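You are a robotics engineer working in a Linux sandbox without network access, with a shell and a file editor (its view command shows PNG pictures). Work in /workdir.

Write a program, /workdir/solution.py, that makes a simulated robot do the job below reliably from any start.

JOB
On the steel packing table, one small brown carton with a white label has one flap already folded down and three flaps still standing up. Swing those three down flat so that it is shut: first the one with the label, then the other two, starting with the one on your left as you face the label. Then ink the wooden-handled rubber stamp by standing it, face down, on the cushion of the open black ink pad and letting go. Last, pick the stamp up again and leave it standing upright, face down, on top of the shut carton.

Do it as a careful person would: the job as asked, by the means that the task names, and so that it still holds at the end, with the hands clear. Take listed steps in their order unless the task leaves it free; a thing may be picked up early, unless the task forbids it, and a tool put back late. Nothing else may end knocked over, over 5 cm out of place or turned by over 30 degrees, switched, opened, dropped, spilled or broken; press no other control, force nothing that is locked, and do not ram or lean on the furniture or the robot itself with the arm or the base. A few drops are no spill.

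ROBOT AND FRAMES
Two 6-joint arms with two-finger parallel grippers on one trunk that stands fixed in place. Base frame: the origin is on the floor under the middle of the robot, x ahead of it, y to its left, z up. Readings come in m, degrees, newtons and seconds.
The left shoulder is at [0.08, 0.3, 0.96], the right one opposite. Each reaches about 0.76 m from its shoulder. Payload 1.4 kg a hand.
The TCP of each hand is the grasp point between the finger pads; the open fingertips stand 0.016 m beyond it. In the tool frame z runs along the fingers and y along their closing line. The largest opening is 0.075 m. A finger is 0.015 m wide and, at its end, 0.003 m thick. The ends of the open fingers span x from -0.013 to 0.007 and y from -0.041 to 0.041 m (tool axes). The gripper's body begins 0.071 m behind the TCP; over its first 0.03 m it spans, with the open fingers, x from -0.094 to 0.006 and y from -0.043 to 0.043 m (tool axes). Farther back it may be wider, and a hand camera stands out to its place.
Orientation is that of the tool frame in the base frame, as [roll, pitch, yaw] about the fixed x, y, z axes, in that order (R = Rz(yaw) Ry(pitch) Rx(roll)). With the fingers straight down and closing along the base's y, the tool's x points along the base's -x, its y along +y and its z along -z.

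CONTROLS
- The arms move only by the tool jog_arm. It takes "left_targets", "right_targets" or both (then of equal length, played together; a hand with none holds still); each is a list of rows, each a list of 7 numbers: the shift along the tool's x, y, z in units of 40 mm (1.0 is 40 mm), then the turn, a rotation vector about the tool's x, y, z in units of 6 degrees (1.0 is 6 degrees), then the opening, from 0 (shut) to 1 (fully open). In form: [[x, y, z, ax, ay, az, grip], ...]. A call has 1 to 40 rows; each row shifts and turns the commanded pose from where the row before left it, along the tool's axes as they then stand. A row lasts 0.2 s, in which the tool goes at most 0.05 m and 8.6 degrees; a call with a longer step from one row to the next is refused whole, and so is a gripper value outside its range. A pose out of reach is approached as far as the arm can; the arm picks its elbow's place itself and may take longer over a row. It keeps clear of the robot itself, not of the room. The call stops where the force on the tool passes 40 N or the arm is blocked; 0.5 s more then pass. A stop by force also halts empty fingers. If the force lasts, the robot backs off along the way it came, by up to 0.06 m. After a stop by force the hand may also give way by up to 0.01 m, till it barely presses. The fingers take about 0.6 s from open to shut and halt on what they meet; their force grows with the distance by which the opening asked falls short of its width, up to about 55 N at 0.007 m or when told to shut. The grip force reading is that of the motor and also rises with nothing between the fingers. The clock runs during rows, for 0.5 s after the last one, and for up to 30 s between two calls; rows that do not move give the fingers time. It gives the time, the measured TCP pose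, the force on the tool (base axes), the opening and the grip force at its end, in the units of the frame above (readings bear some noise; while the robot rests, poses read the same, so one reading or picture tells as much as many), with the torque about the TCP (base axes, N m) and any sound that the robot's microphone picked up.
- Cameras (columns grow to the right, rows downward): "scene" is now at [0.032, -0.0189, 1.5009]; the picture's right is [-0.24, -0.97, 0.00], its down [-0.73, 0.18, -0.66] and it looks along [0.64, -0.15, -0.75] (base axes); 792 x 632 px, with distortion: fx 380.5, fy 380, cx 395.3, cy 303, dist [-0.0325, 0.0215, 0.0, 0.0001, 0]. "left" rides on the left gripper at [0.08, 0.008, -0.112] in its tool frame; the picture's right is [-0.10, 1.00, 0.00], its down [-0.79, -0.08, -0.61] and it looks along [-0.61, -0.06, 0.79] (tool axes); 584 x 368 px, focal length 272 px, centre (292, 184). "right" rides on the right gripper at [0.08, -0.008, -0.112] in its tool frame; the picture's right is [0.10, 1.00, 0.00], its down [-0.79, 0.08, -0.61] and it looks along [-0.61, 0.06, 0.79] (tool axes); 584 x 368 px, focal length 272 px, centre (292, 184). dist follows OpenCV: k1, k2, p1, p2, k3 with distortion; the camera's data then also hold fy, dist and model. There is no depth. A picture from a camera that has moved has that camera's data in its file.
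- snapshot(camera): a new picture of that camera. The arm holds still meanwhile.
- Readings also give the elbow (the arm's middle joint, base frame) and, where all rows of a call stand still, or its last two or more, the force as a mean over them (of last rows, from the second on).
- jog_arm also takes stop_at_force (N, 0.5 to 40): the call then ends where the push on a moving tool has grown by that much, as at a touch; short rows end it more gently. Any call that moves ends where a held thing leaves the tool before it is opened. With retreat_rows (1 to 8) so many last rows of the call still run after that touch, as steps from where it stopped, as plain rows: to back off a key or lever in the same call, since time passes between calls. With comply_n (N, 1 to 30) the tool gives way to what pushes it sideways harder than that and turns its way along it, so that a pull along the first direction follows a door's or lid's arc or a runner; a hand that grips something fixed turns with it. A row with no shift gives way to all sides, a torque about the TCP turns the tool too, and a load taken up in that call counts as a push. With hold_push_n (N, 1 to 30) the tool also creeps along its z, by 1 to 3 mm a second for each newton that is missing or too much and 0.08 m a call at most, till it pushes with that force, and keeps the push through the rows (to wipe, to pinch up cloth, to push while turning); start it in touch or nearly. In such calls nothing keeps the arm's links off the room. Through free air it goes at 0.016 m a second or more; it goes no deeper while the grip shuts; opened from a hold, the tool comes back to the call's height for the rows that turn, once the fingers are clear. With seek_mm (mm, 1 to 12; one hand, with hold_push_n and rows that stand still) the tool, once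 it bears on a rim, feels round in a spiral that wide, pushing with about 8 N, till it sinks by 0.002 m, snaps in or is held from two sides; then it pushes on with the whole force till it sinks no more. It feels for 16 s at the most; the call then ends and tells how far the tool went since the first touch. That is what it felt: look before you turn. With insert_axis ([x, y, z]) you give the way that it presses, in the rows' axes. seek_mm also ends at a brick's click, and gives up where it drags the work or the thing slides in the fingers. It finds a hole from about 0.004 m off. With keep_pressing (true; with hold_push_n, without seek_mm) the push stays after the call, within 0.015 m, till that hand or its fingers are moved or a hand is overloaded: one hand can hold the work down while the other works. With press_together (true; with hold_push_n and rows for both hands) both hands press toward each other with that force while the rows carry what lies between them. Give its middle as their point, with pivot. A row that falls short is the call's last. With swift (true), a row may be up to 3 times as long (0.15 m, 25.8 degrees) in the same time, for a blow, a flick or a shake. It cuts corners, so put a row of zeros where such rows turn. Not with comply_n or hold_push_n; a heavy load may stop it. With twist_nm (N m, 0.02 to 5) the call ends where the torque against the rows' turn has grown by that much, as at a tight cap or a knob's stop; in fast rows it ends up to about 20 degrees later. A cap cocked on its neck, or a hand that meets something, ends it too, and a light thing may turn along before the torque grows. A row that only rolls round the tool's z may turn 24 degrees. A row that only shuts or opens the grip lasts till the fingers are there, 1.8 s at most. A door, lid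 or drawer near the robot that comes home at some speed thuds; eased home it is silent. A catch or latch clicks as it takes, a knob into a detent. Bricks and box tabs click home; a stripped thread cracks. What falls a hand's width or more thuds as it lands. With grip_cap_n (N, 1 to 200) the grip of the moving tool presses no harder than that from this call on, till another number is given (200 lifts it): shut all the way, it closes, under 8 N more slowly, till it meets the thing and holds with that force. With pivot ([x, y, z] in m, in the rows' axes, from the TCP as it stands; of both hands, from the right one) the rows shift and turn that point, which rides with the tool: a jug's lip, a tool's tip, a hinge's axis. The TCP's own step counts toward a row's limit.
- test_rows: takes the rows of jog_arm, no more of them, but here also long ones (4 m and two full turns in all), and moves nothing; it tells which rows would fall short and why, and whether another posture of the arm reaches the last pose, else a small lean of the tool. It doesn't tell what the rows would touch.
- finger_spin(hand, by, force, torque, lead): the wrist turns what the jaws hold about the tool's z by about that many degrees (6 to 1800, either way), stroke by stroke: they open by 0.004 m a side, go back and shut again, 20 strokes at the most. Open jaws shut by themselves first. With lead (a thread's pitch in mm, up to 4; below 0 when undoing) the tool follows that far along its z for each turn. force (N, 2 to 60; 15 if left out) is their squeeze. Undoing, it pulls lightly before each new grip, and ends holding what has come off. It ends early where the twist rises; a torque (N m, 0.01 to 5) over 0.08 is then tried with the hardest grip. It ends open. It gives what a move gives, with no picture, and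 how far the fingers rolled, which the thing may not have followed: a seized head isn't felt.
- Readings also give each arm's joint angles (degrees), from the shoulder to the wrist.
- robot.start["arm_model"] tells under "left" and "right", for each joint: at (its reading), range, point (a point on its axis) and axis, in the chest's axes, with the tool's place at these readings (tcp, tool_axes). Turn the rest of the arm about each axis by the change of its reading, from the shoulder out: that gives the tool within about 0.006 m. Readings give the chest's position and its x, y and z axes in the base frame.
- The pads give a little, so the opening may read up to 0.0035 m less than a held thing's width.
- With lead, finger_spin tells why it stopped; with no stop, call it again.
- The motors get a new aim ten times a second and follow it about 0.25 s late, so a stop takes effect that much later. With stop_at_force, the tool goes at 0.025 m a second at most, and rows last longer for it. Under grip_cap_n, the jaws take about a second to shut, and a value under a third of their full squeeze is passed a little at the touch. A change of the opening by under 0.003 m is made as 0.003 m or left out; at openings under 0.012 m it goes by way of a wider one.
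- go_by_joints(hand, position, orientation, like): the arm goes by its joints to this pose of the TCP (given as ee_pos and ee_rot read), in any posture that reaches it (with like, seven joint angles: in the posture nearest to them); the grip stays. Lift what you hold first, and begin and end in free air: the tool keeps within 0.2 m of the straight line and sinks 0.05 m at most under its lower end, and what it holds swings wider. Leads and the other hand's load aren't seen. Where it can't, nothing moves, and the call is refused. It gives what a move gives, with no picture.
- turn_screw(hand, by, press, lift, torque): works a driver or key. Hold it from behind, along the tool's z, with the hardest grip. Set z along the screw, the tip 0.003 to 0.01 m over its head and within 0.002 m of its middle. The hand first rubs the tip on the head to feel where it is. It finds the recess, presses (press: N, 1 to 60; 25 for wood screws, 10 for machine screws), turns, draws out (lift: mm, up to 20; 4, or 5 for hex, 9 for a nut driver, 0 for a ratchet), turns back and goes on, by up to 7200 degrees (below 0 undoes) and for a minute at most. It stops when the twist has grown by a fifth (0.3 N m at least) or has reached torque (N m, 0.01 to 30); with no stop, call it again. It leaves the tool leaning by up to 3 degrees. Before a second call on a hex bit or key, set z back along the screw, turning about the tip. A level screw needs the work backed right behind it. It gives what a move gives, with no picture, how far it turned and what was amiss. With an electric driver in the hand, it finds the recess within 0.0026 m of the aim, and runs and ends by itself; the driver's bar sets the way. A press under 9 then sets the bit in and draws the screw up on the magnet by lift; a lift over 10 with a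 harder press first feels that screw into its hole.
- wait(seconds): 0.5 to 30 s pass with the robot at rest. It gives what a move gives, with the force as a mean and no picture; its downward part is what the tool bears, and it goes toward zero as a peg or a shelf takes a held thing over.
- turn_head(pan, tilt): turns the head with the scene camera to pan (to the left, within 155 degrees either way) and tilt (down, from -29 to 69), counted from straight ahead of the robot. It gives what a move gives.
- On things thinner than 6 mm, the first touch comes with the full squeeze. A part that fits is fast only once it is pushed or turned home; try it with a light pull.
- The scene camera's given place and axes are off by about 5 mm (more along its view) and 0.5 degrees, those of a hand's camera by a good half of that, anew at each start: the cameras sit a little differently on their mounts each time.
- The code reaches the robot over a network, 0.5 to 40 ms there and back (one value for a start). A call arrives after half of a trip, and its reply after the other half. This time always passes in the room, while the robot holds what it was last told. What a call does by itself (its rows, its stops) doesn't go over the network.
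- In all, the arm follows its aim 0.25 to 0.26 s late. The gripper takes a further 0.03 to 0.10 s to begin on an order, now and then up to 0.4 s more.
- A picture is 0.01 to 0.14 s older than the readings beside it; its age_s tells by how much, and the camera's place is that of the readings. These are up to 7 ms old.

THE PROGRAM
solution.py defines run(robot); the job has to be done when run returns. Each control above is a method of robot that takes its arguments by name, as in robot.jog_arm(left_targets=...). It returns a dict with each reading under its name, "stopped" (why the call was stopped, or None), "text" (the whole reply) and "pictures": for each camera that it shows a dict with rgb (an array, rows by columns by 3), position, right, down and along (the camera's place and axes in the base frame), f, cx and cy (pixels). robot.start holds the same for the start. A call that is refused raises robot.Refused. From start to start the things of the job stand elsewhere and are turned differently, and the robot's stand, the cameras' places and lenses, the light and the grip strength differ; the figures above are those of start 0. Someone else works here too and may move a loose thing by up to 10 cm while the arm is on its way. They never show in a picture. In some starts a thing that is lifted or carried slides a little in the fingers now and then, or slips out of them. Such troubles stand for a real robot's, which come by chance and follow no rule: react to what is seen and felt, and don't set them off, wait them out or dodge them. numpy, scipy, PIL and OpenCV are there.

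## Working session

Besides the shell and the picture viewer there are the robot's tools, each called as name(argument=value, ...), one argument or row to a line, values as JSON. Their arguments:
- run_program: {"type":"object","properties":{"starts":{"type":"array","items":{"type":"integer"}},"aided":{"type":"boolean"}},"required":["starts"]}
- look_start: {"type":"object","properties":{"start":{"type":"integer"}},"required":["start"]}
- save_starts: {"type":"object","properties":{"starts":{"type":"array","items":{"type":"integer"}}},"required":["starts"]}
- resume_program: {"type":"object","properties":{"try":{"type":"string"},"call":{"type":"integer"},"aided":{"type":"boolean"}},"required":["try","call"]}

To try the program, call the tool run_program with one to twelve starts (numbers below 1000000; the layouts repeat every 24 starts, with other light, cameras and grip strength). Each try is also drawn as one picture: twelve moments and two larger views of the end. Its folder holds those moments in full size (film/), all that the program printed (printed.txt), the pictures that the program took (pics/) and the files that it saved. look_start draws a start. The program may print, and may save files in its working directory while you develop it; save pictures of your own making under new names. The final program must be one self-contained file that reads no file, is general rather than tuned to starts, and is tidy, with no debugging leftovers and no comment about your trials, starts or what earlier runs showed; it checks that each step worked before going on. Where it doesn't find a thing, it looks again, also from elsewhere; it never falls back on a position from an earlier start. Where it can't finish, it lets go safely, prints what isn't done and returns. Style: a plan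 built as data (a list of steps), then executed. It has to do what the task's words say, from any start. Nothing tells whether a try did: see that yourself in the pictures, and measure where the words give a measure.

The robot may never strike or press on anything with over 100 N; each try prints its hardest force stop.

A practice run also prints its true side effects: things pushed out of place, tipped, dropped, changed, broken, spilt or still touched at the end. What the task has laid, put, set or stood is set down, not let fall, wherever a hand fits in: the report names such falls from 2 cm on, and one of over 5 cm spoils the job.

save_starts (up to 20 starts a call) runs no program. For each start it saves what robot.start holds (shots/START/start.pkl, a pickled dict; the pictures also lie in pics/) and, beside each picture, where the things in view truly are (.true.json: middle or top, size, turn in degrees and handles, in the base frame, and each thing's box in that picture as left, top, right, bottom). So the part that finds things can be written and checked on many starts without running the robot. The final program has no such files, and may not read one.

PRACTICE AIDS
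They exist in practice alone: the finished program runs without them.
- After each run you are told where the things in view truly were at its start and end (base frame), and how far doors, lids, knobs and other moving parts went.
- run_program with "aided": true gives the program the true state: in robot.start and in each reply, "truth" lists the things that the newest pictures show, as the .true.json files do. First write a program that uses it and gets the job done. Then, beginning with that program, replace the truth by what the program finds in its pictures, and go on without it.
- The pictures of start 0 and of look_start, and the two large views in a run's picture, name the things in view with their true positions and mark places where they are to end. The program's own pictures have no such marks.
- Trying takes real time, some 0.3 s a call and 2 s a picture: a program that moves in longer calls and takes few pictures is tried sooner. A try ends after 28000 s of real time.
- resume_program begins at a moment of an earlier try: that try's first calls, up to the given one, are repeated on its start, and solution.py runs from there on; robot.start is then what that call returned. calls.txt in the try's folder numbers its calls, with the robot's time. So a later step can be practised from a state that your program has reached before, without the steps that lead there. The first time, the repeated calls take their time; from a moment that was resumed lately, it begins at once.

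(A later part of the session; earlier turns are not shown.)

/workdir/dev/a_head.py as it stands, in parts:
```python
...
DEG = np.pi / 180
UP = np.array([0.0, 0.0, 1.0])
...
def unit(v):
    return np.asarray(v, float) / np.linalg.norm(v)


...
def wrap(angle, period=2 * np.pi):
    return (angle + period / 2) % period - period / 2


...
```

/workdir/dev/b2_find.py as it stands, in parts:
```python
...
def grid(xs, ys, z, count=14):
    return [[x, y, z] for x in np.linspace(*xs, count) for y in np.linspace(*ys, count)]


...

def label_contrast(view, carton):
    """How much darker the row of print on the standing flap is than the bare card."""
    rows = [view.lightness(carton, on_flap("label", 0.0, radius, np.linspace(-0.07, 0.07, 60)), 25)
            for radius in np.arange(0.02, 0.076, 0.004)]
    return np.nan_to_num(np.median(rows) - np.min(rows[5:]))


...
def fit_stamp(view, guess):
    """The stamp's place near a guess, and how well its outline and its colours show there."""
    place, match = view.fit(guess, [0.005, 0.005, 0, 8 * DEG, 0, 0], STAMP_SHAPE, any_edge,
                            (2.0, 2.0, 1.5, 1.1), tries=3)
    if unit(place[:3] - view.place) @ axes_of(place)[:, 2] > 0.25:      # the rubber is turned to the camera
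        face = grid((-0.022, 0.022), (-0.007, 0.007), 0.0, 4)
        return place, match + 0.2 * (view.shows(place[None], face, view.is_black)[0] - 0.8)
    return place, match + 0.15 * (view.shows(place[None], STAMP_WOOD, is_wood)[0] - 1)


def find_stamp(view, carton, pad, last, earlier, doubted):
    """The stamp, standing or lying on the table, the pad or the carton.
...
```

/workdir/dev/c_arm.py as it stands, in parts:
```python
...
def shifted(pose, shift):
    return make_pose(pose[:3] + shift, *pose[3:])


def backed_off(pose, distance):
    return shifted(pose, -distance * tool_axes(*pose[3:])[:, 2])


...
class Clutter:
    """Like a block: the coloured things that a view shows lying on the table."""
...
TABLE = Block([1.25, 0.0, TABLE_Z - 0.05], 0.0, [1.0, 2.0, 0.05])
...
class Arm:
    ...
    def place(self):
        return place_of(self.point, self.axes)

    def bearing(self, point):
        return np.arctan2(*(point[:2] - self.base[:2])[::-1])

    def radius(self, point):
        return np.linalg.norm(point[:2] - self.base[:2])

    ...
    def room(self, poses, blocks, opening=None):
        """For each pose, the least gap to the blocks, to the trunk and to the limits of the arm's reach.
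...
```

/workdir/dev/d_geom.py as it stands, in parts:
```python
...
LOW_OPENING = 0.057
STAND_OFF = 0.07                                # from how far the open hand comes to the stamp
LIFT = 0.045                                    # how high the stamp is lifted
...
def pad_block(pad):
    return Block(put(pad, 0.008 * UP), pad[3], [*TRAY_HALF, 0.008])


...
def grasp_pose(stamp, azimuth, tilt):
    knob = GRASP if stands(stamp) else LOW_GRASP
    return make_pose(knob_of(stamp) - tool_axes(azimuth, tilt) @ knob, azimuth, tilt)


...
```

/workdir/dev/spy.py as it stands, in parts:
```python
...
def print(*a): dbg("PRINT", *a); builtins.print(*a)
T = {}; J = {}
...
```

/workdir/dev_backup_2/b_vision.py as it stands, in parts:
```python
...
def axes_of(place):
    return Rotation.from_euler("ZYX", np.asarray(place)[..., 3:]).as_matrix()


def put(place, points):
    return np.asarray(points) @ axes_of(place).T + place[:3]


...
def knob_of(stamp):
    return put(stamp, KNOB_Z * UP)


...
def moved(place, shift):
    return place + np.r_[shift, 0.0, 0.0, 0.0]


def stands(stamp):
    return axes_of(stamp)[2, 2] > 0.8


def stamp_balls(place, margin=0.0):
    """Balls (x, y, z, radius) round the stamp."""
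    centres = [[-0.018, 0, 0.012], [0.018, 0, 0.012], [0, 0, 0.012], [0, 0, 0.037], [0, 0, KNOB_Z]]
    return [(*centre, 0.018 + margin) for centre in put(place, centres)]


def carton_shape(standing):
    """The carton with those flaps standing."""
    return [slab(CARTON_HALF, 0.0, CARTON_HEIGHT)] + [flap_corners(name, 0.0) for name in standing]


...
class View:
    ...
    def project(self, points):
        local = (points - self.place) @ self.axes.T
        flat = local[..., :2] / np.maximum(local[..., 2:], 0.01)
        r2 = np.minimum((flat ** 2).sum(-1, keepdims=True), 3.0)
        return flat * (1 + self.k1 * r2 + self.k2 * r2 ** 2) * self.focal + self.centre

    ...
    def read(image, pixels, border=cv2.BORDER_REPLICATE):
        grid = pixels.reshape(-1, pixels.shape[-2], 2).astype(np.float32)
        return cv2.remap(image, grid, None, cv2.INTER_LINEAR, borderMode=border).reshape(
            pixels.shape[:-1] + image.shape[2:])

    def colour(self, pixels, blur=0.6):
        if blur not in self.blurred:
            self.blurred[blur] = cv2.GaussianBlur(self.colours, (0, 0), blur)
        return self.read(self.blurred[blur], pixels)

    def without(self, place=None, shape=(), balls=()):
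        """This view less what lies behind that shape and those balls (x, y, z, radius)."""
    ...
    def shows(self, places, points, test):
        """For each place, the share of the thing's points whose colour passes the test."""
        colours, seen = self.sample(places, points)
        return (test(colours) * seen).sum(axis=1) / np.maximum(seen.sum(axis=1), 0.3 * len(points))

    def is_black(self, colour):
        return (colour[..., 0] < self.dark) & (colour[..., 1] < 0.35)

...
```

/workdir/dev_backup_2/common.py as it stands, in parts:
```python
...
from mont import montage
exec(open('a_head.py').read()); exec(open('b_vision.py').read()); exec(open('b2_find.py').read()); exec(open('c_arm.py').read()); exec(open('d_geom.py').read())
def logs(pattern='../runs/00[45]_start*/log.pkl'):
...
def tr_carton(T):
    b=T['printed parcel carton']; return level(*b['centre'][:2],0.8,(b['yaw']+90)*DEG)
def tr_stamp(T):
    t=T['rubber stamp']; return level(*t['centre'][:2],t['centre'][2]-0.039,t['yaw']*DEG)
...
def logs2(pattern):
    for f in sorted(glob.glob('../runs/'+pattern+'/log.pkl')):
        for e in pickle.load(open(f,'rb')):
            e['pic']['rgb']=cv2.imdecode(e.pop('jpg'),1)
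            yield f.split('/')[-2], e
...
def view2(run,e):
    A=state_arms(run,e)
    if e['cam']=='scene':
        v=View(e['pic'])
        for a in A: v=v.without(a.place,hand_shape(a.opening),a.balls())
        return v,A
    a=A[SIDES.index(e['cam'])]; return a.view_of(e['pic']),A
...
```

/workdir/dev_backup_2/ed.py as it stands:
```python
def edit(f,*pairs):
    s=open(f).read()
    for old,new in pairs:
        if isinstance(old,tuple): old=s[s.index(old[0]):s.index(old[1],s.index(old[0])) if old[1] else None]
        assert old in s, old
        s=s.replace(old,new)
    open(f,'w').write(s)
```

View /tmp/m.png

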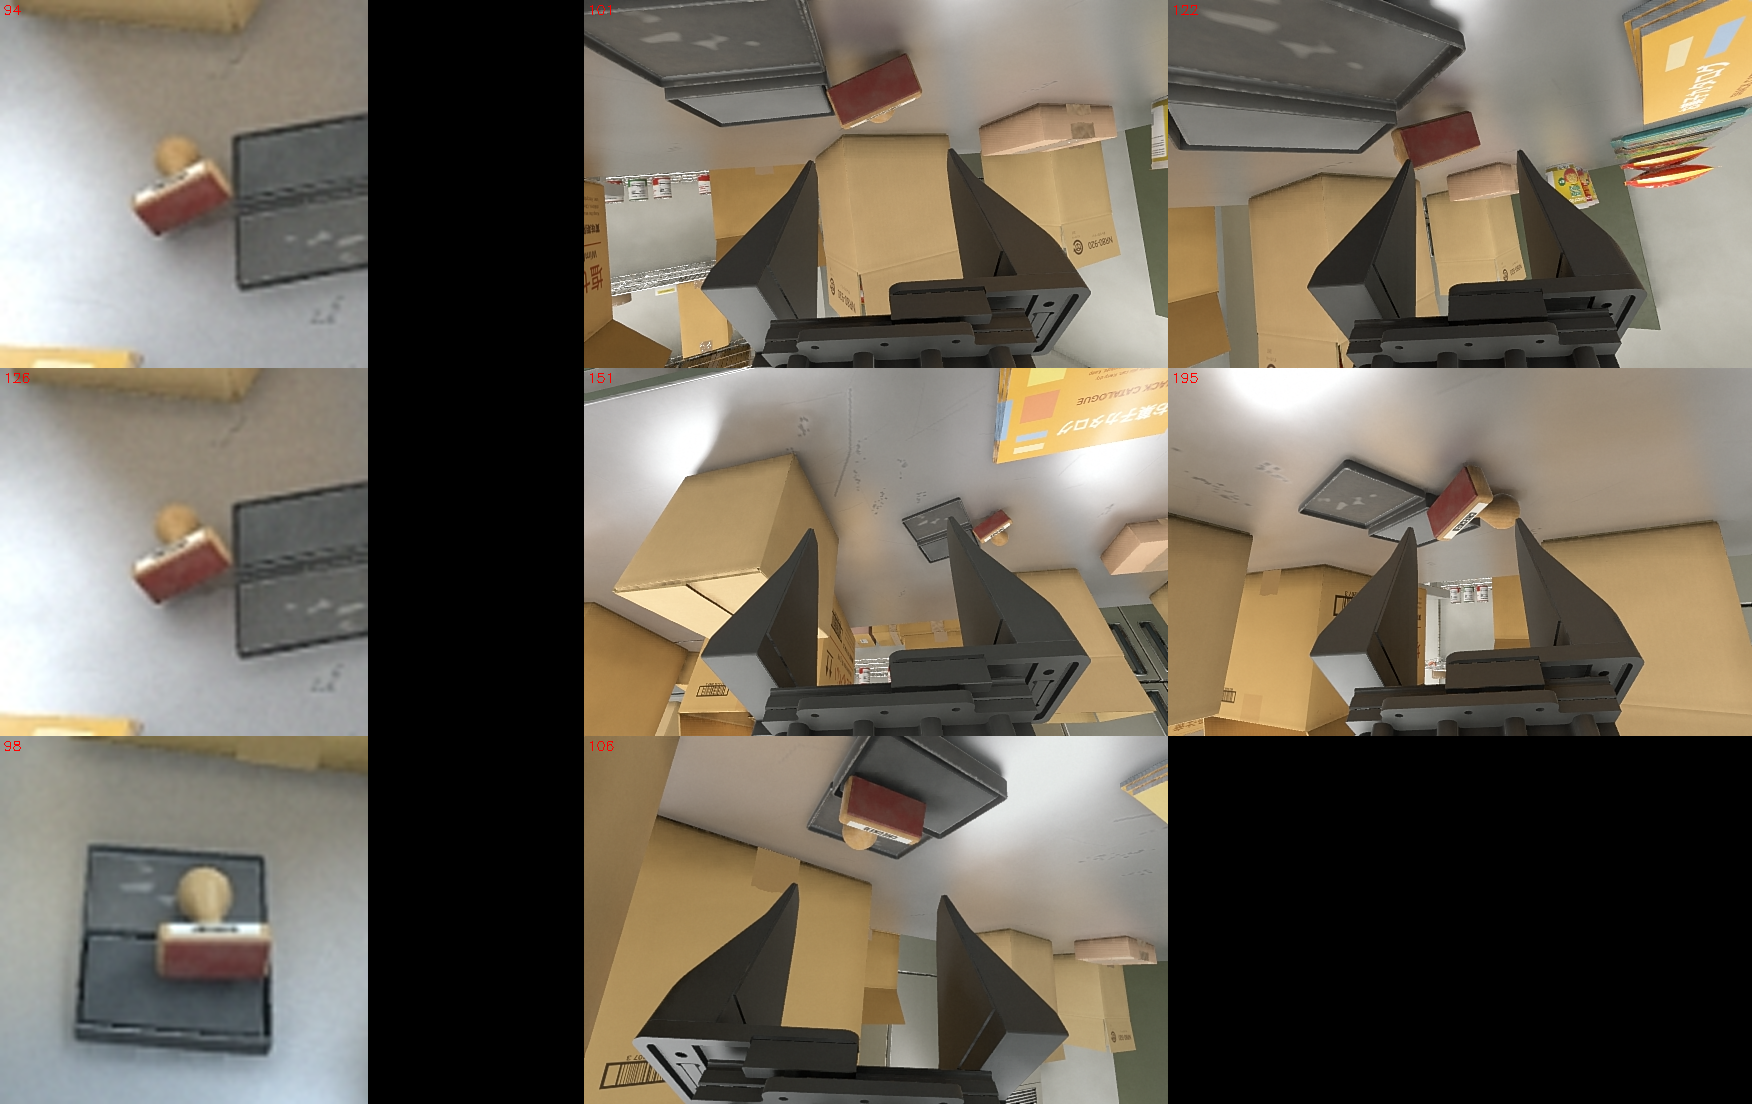

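```bash
cd /workdir/dev; cat t_s3.py mkset.py; ls /tmp/set*; cat > v.py <<'E'
exec(open('common.py').read())
for r,call,st in (('021_start5',94,None),('021_start0',98,None),('021_start0',153,None),('021_start12',None,None)):
  for run,e in logs2(r):
    if e['call']==call:
        v,A=view2(run,e); t=e['truth']['rubber stamp']; print(run,t)
        c=np.round(v.project(np.array(t['centre']))).astype(int)
        C=cv2.GaussianBlur(v.colours,(0,0),0.6)[c[1]-10:c[1]+12:2,c[0]-8:c[0]+9:4]
        print('dark',v.dark); 
        for row in C: print(' | '.join('%.2f %.2f %.2f'%tuple(p) for p in row))
E
python v.py
```

```text
from common import *
from multiprocessing import Pool
ALL=[e for e in dataset('S') if 'rubber stamp' in e['truth'] and not e['state'].get('carrier')]
seen=set(); S=[]; first={}
for e in ALL:
    k=(e['run'],tuple(np.round(e['truth']['rubber stamp']['centre'],2)))
    first.setdefault(e['run'],e)
    if k not in seen: seen.add(k); S.append(e)
real=fit_stamp; F=[]
def fit_stamp(*a):
    r=real(*a); F.append(r); return r
import common; common.fit_stamp=fit_stamp
def one(i):
    e=S[i]; v,A=view2(e['run'],e); T=e['truth']; c=e['state']['carton']; t=T['rubber stamp']; F.clear(); t0=time.time()
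    pad=e['state']['pad']
    if pad is None: pad=moved(tr_pad(T),(c-tr_carton(T))[:3])
    f=first[e['run']]; earlier=None
    if f is not e:
        earlier=view2(f['run'],f)[0].without(balls=stamp_balls(moved(tr_stamp(f['truth']),(c-tr_carton(T))[:3]),0.014))
    r=find_stamp(v,c,pad,None,earlier,[])
    err=None if r is None else ((put(r,0.039*UP)-t['centre']-(c-tr_carton(T))[:3])*1000).round()
    good=[m for p,m in F if np.linalg.norm(put(p,.039*UP)-t['centre'])<.035]; bad=[m for p,m in F if np.linalg.norm(put(p,.039*UP)-t['centre'])>=.035]
    alt=[m for p,m in F if np.linalg.norm(put(p,.039*UP)-t['centre'])<.06 and stands(p)!=(t['tilt']<30)]; bad+=alt; good=[m for p,m in F if np.linalg.norm(put(p,.039*UP)-t['centre'])<.035 and stands(p)==(t['tilt']<30)]; flag=r is None or np.linalg.norm(err)>15 or t['tilt']>10 or max(bad,default=0)>max(good,default=0)-.12 or max(good)<.57
    return flag,'%d %s %d tilt %s z %.2f err %s %s good %.2f bad %.2f %.0fs'%(i,e['run'],e['call'],t['tilt'],t['centre'][2],err,r is not None and (r[3:]/DEG).round(),max(good,default=0),max(bad,default=0),time.time()-t0)+' yaw %s'%t['yaw']
if __name__=='__main__':
    cv2.setNumThreads(1); idx=[int(a) for a in sys.argv[1:]] or range(len(S)); print(len(S))
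    with Pool(2) as P:
        for flag,line in P.imap(one,idx):
            if flag or len(idx)<20: print(line,flush=True)
from common import *
import collections
H=[];S=[];L=[];C=collections.Counter()
for pat in ('00[789]*','01*'):
  for run,e in logs2(pat):
    C[(e['cam']=='scene',tuple(e['who'][:3]))]+=1
    e['run']=run
    if e['label']=='sight_stamp' and 'take_stamp' in e['who']: H.append(e)
    elif e['label']=='locate' and ('move_stamp' in e['who'] or 'take_stamp' in e['who'] or any('stamp' in w for w in e['who'])): S.append(e)
    elif e['label']=='level_label_flap': L.append(e)
print(C); print(len(H),len(S),len(L))
for n,D in (('H',H),('S',S),('L',L)):
    for e in D: e['jpg']=cv2.imencode('.png',e['pic'].pop('rgb'))[1]
    pickle.dump(D,open('/tmp/set%s.pkl'%n,'wb'))
/tmp/setH.pkl
/tmp/setL.pkl
/tmp/setS.pkl
021_start5 {'name': 'rubber stamp', 'centre': [0.684, 0.457, 0.819], 'size': [0.062, 0.032, 0.078], 'yaw': -61.0, 'tilt': 99, 'foot_top_z': [0.789, 0.848], 'handles': [[0.704, 0.467, 0.815]]}
dark 4.7218328
5.15 0.10 0.07 | 5.08 0.16 0.10 | 5.08 0.50 0.22 | 5.06 0.58 0.24 | 4.94 0.33 0.16
5.17 0.09 0.07 | 5.11 0.16 0.10 | 5.07 0.55 0.23 | 5.03 0.62 0.26 | 4.84 0.46 0.21
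5.21 0.08 0.06 | 5.13 0.16 0.10 | 5.01 0.57 0.23 | 5.05 0.56 0.23 | 5.03 0.35 0.17
5.24 0.07 0.07 | 5.16 0.12 0.08 | 4.91 0.50 0.22 | 5.10 0.39 0.18 | 5.45 0.21 0.11
5.24 0.06 0.06 | 5.15 0.09 0.07 | 5.02 0.25 0.12 | 5.05 0.29 0.15 | 4.91 0.46 0.29
5.25 0.04 0.05 | 5.22 0.08 0.06 | 5.16 0.22 0.12 | 4.89 0.46 0.31 | 4.57 0.60 0.49
5.26 0.09 0.07 | 5.44 0.15 0.10 | 4.89 0.49 0.32 | 4.56 0.58 0.47 | 4.51 0.63 0.55
5.19 0.23 0.13 | 4.87 0.49 0.33 | 4.51 0.64 0.54 | 4.52 0.58 0.52 | 4.41 0.69 0.63
5.06 0.25 0.18 | 4.44 0.69 0.60 | 4.45 0.64 0.58 | 4.41 0.65 0.59 | 4.39 0.63 0.55
5.29 0.07 0.08 | 4.40 0.64 0.58 | 4.47 0.56 0.50 | 4.40 0.55 0.51 | 4.46 0.33 0.27
5.30 0.01 0.04 | 4.63 0.34 0.31 | 4.43 0.48 0.41 | 4.51 0.25 0.24 | 4.56 0.14 0.11
021_start0 {'name': 'rubber stamp', 'centre': [0.606, -0.056, 0.824], 'size': [0.062, 0.032, 0.078], 'yaw': -85.0, 'tilt': 102, 'foot_top_z': [0.8, 0.848], 'handles': [[0.627, -0.054, 0.819]]}
dark 4.767721
4.74 0.07 0.05 | 4.65 0.06 0.05 | 4.59 0.18 0.10 | 5.05 0.38 0.17 | 4.73 0.29 0.14
4.73 0.07 0.06 | 4.67 0.07 0.06 | 4.94 0.38 0.18 | 5.17 0.50 0.21 | 5.20 0.43 0.19
4.81 0.06 0.06 | 4.66 0.07 0.05 | 4.98 0.48 0.21 | 5.17 0.50 0.21 | 5.18 0.48 0.20
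4.72 0.04 0.04 | 4.70 0.09 0.07 | 4.92 0.53 0.22 | 5.15 0.50 0.21 | 5.16 0.48 0.21
4.75 0.04 0.04 | 4.86 0.09 0.07 | 4.79 0.52 0.22 | 5.13 0.50 0.21 | 5.16 0.48 0.21
4.74 0.06 0.05 | 4.62 0.08 0.07 | 4.65 0.44 0.20 | 5.08 0.51 0.22 | 5.12 0.48 0.21
4.72 0.07 0.06 | 4.60 0.10 0.07 | 4.32 0.22 0.11 | 4.97 0.47 0.20 | 5.13 0.38 0.18
4.72 0.13 0.07 | 5.32 0.19 0.10 | 5.38 0.07 0.05 | 5.09 0.20 0.10 | 5.23 0.17 0.10
4.25 0.20 0.09 | 5.32 0.31 0.16 | 5.39 0.20 0.12 | 5.20 0.23 0.13 | 5.24 0.22 0.13
4.54 0.16 0.10 | 4.84 0.53 0.35 | 4.86 0.51 0.36 | 4.87 0.47 0.34 | 4.89 0.45 0.32
4.50 0.17 0.09 | 4.47 0.64 0.53 | 4.46 0.64 0.57 | 4.50 0.58 0.51 | 4.54 0.52 0.45
021_start0 {'name': 'rubber stamp', 'centre': [0.462, -0.101, 0.816], 'size': [0.062, 0.032, 0.078], 'yaw': -66.0, 'tilt': 89, 'foot_top_z': [0.799, 0.832], 'handles': [[0.482, -0.092, 0.816]]}
dark 4.766887
5.29 -0.01 0.03 | 5.04 0.37 0.17 | 5.14 0.50 0.20 | 5.19 0.47 0.20 | 5.31 0.15 0.10
5.30 0.01 0.04 | 4.97 0.51 0.21 | 5.16 0.47 0.20 | 5.20 0.44 0.20 | 5.17 0.29 0.14
5.30 0.01 0.04 | 4.90 0.54 0.22 | 5.13 0.47 0.20 | 5.18 0.44 0.20 | 5.08 0.36 0.17
5.27 0.01 0.04 | 4.84 0.48 0.20 | 5.05 0.50 0.20 | 5.17 0.44 0.20 | 5.04 0.38 0.18
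5.22 0.00 0.04 | 4.80 0.36 0.17 | 4.93 0.55 0.23 | 5.14 0.45 0.20 | 5.03 0.42 0.19
5.17 -0.00 0.03 | 4.83 0.16 0.09 | 4.79 0.52 0.22 | 5.09 0.46 0.21 | 5.04 0.44 0.21
5.16 -0.01 0.02 | 4.82 0.04 0.04 | 4.68 0.36 0.17 | 4.98 0.51 0.22 | 5.07 0.43 0.20
5.21 -0.01 0.03 | 4.92 0.02 0.05 | 4.60 0.12 0.07 | 4.82 0.52 0.22 | 5.08 0.47 0.21
5.27 -0.01 0.03 | 5.06 0.00 0.03 | 4.71 0.02 0.03 | 4.72 0.38 0.18 | 5.05 0.50 0.22
5.33 -0.01 0.03 | 5.21 -0.01 0.02 | 4.92 0.00 0.03 | 4.58 0.24 0.12 | 4.96 0.48 0.21
5.38 -0.01 0.02 | 5.31 -0.01 0.03 | 5.07 0.02 0.05 | 4.53 0.17 0.08 | 5.27 0.21 0.11
```

```bash
cd /workdir/dev; cat > v2.py <<'E'
from ed import edit
edit('b2_find.py',
('''def label_contrast(view, carton):''','''def is_red(colour):
    return colour[..., 2] > np.maximum(0.3, 0.65 * colour[..., 1])


def label_contrast(view, carton):'''),
('''    if unit(place[:3] - view.place) @ axes_of(place)[:, 2] > 0.25:      # the rubber is turned to the camera
        face = grid((-0.022, 0.022), (-0.007, 0.007), 0.0, 4)
        return place, match + 0.2 * (view.shows(place[None], face, view.is_black)[0] - 0.8)
''','''    if unit(place[:3] - view.place) @ axes_of(place)[:, 2] > 0.25:      # its rubber shows: red, or black with ink
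        face = grid((-0.022, 0.022), (-0.007, 0.007), 0.0, 4)
        rubber = view.shows(place[None], face, lambda colour: is_red(colour) | view.is_black(colour))[0]
        return place, match + 0.2 * (rubber - 0.8)
'''))
E
python v2.py; cat > t_s4.py <<'E'
from common import *
import common
from multiprocessing import Pool
S=[];first={};seen=set()
for run,e in logs2(sys.argv[1]):
    if e['cam']=='scene' and 'survey' in e['who'] and 'rubber stamp' in e['truth'] and not e['state']['carrier']:
        e['run']=run; first.setdefault(run,e); k=(run,tuple(np.round(e['truth']['rubber stamp']['centre'],2)))
        if k not in seen and e['state']['pad'] is not None: seen.add(k); S.append(e)
real=fit_stamp; F=[]
def fit_stamp(*a):
    r=real(*a); F.append(r); return r
common.fit_stamp=fit_stamp
def one(i):
    e=S[i]; v,A=view2(e['run'],e); T=e['truth']; c=e['state']['carton']; t=T['rubber stamp']; F.clear(); t0=time.time()
    pad=e['state']['pad']; f=first[e['run']]
    earlier=view2(f['run'],f)[0].without(balls=stamp_balls(moved(tr_stamp(f['truth']),(c-tr_carton(T))[:3]),0.014))
    r=find_stamp(v,c,pad,e['state']['stamp'],earlier,[])
    err=None if r is None else ((put(r,0.039*UP)-t['centre']-(c-tr_carton(T))[:3])*1000).round()
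    return '%s %d tilt %s yaw %s z %.2f err %s %s %s %.0fs'%(e['run'],e['call'],t['tilt'],t['yaw'],t['centre'][2],err,r is not None and (r[3:]/DEG).round(),' '.join('%s%.2f'%('' if stands(p) else 'L',m) for p,m in sorted(F,key=lambda f:-f[1])[:5]),time.time()-t0)
if __name__=='__main__':
    cv2.setNumThreads(1)
    with Pool(2) as P:
        for line in P.imap(one,range(len(S))): print(line,flush=True)
E
python t_s4.py '021*'
```

```text
021_start0 98 tilt 102 yaw -85.0 z 0.82 err [-8.  2.  6.] [93.  0. 90.] L0.68 0.59 L0.55 0.33 2s
021_start0 153 tilt 89 yaw -66.0 z 0.82 err [-2.  2.  0.] [113.   0.  90.] L0.74 L0.72 0.43 L0.43 0.33 3s
021_start0 195 tilt 89 yaw -51.0 z 0.82 err [-1.  3.  0.] [130.   0.  90.] L0.74 L0.64 0.46 L0.36 0.27 3s
021_start0 215 tilt 89 yaw -48.0 z 0.82 err [-4.  4.  0.] [312.   0.  90.] L0.72 L0.58 0.42 0.31 0.28 3s
021_start0 260 tilt 0 yaw 85.0 z 0.85 err [-0.  1.  0.] [85.  0.  0.] 0.74 0.74 L0.49 L0.45 0.34 4s
021_start0 299 tilt 0 yaw 65.0 z 1.04 err [-2.  4. -0.] [65.  0.  0.] 0.63 0.63 L0.36 0.35 L0.27 4s
021_start12 116 tilt 89 yaw -9.0 z 0.82 err [-8. -2.  0.] [351.   0.  90.] L0.73 L0.60 0.41 0.30 0.22 3s
021_start12 152 tilt 89 yaw 48.0 z 0.82 err [-5. -3.  0.] [48.  0. 90.] L0.75 L0.75 L0.40 0.40 0.28 3s
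021_start12 185 tilt 89 yaw 178.0 z 0.82 err [-6. -1.  0.] [178.   0.  90.] L0.79 L0.79 0.39 0.35 L0.30 3s
021_start12 225 tilt 0 yaw 71.0 z 0.84 err [-7. -1.  0.] [69.  0.  0.] 0.72 0.72 L0.40 0.37 L0.26 3s
021_start12 264 tilt 0 yaw 137.0 z 0.85 err [-6. -1.  0.] [137.   0.   0.] 0.71 0.71 L0.42 L0.38 0.36 3s
021_start12 303 tilt 0 yaw 124.0 z 1.04 err [-8. -1. -0.] [123.   0.   0.] 0.73 0.73 L0.38 L0.25 3s
021_start21 101 tilt 0 yaw -3.0 z 0.84 err [-6.  4.  0.] [0. 0. 0.] 0.69 L0.48 L0.38 L0.36 0.34 20s
021_start21 143 tilt 0 yaw -25.0 z 0.85 err [-3.  3.  0.] [160.   0.   0.] 0.58 0.58 0.58 L0.47 L0.47 22s
021_start21 181 tilt 0 yaw -36.0 z 1.04 err [-2. -1. -0.] [143.   0.   0.] 0.65 0.65 L0.37 L0.24 3s
021_start5 94 tilt 99 yaw -61.0 z 0.82 err [-2. -0. -3.] [118.   0.  90.] L0.63 0.54 L0.50 L0.49 0.45 19s
```

```bash
cd /workdir/dev; cat > v.py <<'E'
exec(open('common.py').read())
for run,e in logs2('021_start5'):
    if e['call']==94: break
v,A=view2(run,e); st=e['state']; c=st['carton']; pad=st['pad']
s=find_stamp(v,c,pad,np.r_[0.697-0.039*np.cos(28*DEG),0.457-.039*np.sin(28*DEG),.816,118*DEG,0,90*DEG],None,[]); print(s,knob_of(s),A[0].radius(knob_of(s)))
cl=Clutter(v.without(c,carton_shape([])).without(balls=stamp_balls(s,0.008)))
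a=A[0]; h=axes_of(s)[:,2]
for turn,tilt in [(t,l) for t in (0,-15,15,-30,30,-45,45,-60) for l in (30,40,50,55)]:
    az=a.bearing(s)+wrap(np.arctan2(h[1],h[0])+turn*DEG-a.bearing(s)); p=grasp_pose(s,az,tilt*DEG)
    P=[shifted(p,0.008*UP),shifted(p,LIFT*UP),backed_off(p,STAND_OFF)]
    print(turn,tilt,round((az-a.bearing(s))/DEG),[ (a.room(P,b,LOW_OPENING).min()*1000).round() for b in ([],[TABLE],[pad_block(pad)],[cl])])
E
python v.py
```

```text
[0.66214269 0.43350604 0.816      2.05205439 0.         1.57079633] [0.71710031 0.46220551 0.816     ] 0.6767514223837495
0 30 15 [np.float64(-67.0), np.float64(-67.0), np.float64(-67.0), np.float64(-67.0)]
0 40 15 [np.float64(-25.0), np.float64(-25.0), np.float64(-25.0), np.float64(-25.0)]
0 50 15 [np.float64(14.0), np.float64(12.0), np.float64(1.0), np.float64(14.0)]
0 55 15 [np.float64(32.0), np.float64(2.0), np.float64(1.0), np.float64(32.0)]
-15 30 0 [np.float64(-65.0), np.float64(-65.0), np.float64(-65.0), np.float64(-65.0)]
-15 40 0 [np.float64(-22.0), np.float64(-22.0), np.float64(-22.0), np.float64(-22.0)]
-15 50 0 [np.float64(17.0), np.float64(12.0), np.float64(-0.0), np.float64(17.0)]
-15 55 0 [np.float64(36.0), np.float64(2.0), np.float64(-0.0), np.float64(12.0)]
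15 30 30 [np.float64(-75.0), np.float64(-75.0), np.float64(-75.0), np.float64(-75.0)]
15 40 30 [np.float64(-37.0), np.float64(-37.0), np.float64(-37.0), np.float64(-37.0)]
15 50 30 [np.float64(-1.0), np.float64(-1.0), np.float64(-1.0), np.float64(-1.0)]
15 55 30 [np.float64(16.0), np.float64(2.0), np.float64(4.0), np.float64(16.0)]
-30 30 -15 [np.float64(-68.0), np.float64(-68.0), np.float64(-68.0), np.float64(-68.0)]
-30 40 -15 [np.float64(-28.0), np.float64(-28.0), np.float64(-28.0), np.float64(-28.0)]
-30 50 -15 [np.float64(10.0), np.float64(10.0), np.float64(0.0), np.float64(10.0)]
-30 55 -15 [np.float64(28.0), np.float64(2.0), np.float64(0.0), np.float64(7.0)]
30 30 45 [np.float64(-88.0), np.float64(-88.0), np.float64(-88.0), np.float64(-88.0)]
30 40 45 [np.float64(-57.0), np.float64(-57.0), np.float64(-57.0), np.float64(-57.0)]
30 50 45 [np.float64(-27.0), np.float64(-27.0), np.float64(-27.0), np.float64(-27.0)]
30 55 45 [np.float64(-12.0), np.float64(-12.0), np.float64(-12.0), np.float64(-12.0)]
-45 30 -30 [np.float64(-78.0), np.float64(-78.0), np.float64(-78.0), np.float64(-78.0)]
-45 40 -30 [np.float64(-42.0), np.float64(-42.0), np.float64(-42.0), np.float64(-42.0)]
-45 50 -30 [np.float64(-7.0), np.float64(-7.0), np.float64(-7.0), np.float64(-7.0)]
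-45 55 -30 [np.float64(9.0), np.float64(2.0), np.float64(3.0), np.float64(9.0)]
45 30 60 [np.float64(-106.0), np.float64(-106.0), np.float64(-106.0), np.float64(-106.0)]
45 40 60 [np.float64(-85.0), np.float64(-85.0), np.float64(-85.0), np.float64(-85.0)]
45 50 60 [np.float64(-63.0), np.float64(-63.0), np.float64(-63.0), np.float64(-63.0)]
45 55 60 [np.float64(-53.0), np.float64(-53.0), np.float64(-53.0), np.float64(-53.0)]
-60 30 -45 [np.float64(-93.0), np.float64(-93.0), np.float64(-93.0), np.float64(-93.0)]
-60 40 -45 [np.float64(-64.0), np.float64(-64.0), np.float64(-64.0), np.float64(-64.0)]
-60 50 -45 [np.float64(-36.0), np.float64(-36.0), np.float64(-36.0), np.float64(-36.0)]
-60 55 -45 [np.float64(-22.0), np.float64(-22.0), np.float64(-22.0), np.float64(-22.0)]
```

```bash
cd /workdir/dev; ls; cat build.sh; wc -l a_head.py b_vision.py b2_find.py c_arm.py d_geom.py e_job.py
```

```text
a_head.py
b2_find.py
b_vision.py
body.pkl
brief.sh
build.sh
c_arm.py
common.py
d_geom.py
e_job.py
ed.py
exp1.py
exp2.py
exp3.py
exp4.py
kin.py
m1.py
m10.py
m11.py
m12.py
m13.py
m14.py
m15.py
m16.py
m17.py
m18.py
m19.py
m2.py
m20.py
m21.py
m22.py
m3.py
m4.py
m5.py
m6.py
m7.py
m8.py
m9.py
mkset.py
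mont.py
spy.py
t_body.py
t_body2.py
t_c.py
t_cl.py
t_h2.py
t_h3.py
t_hand.py
t_hc.py
t_held.py
t_hp.py
t_kept.py
t_kin.py
t_l.py
t_l2.py
t_pad.py
t_plan.py
t_push.py
t_r.py
t_s2.py
t_s3.py
t_s4.py
t_sb.py
t_scene.py
t_shape.py
t_spots.py
t_start.py
v.py
v2.py
#!/bin/bash
cd /workdir/dev
cat a_head.py b_vision.py b2_find.py c_arm.py d_geom.py e_job.py > ../solution.py
[ "$1" = dev ] && cat spy.py >> ../solution.py
python -c "compile(open('../solution.py').read(),'s','exec')" && wc -l ../solution.py
   55 a_head.py
  322 b_vision.py
  207 b2_find.py
  301 c_arm.py
  212 d_geom.py
  414 e_job.py
 1511 total
```

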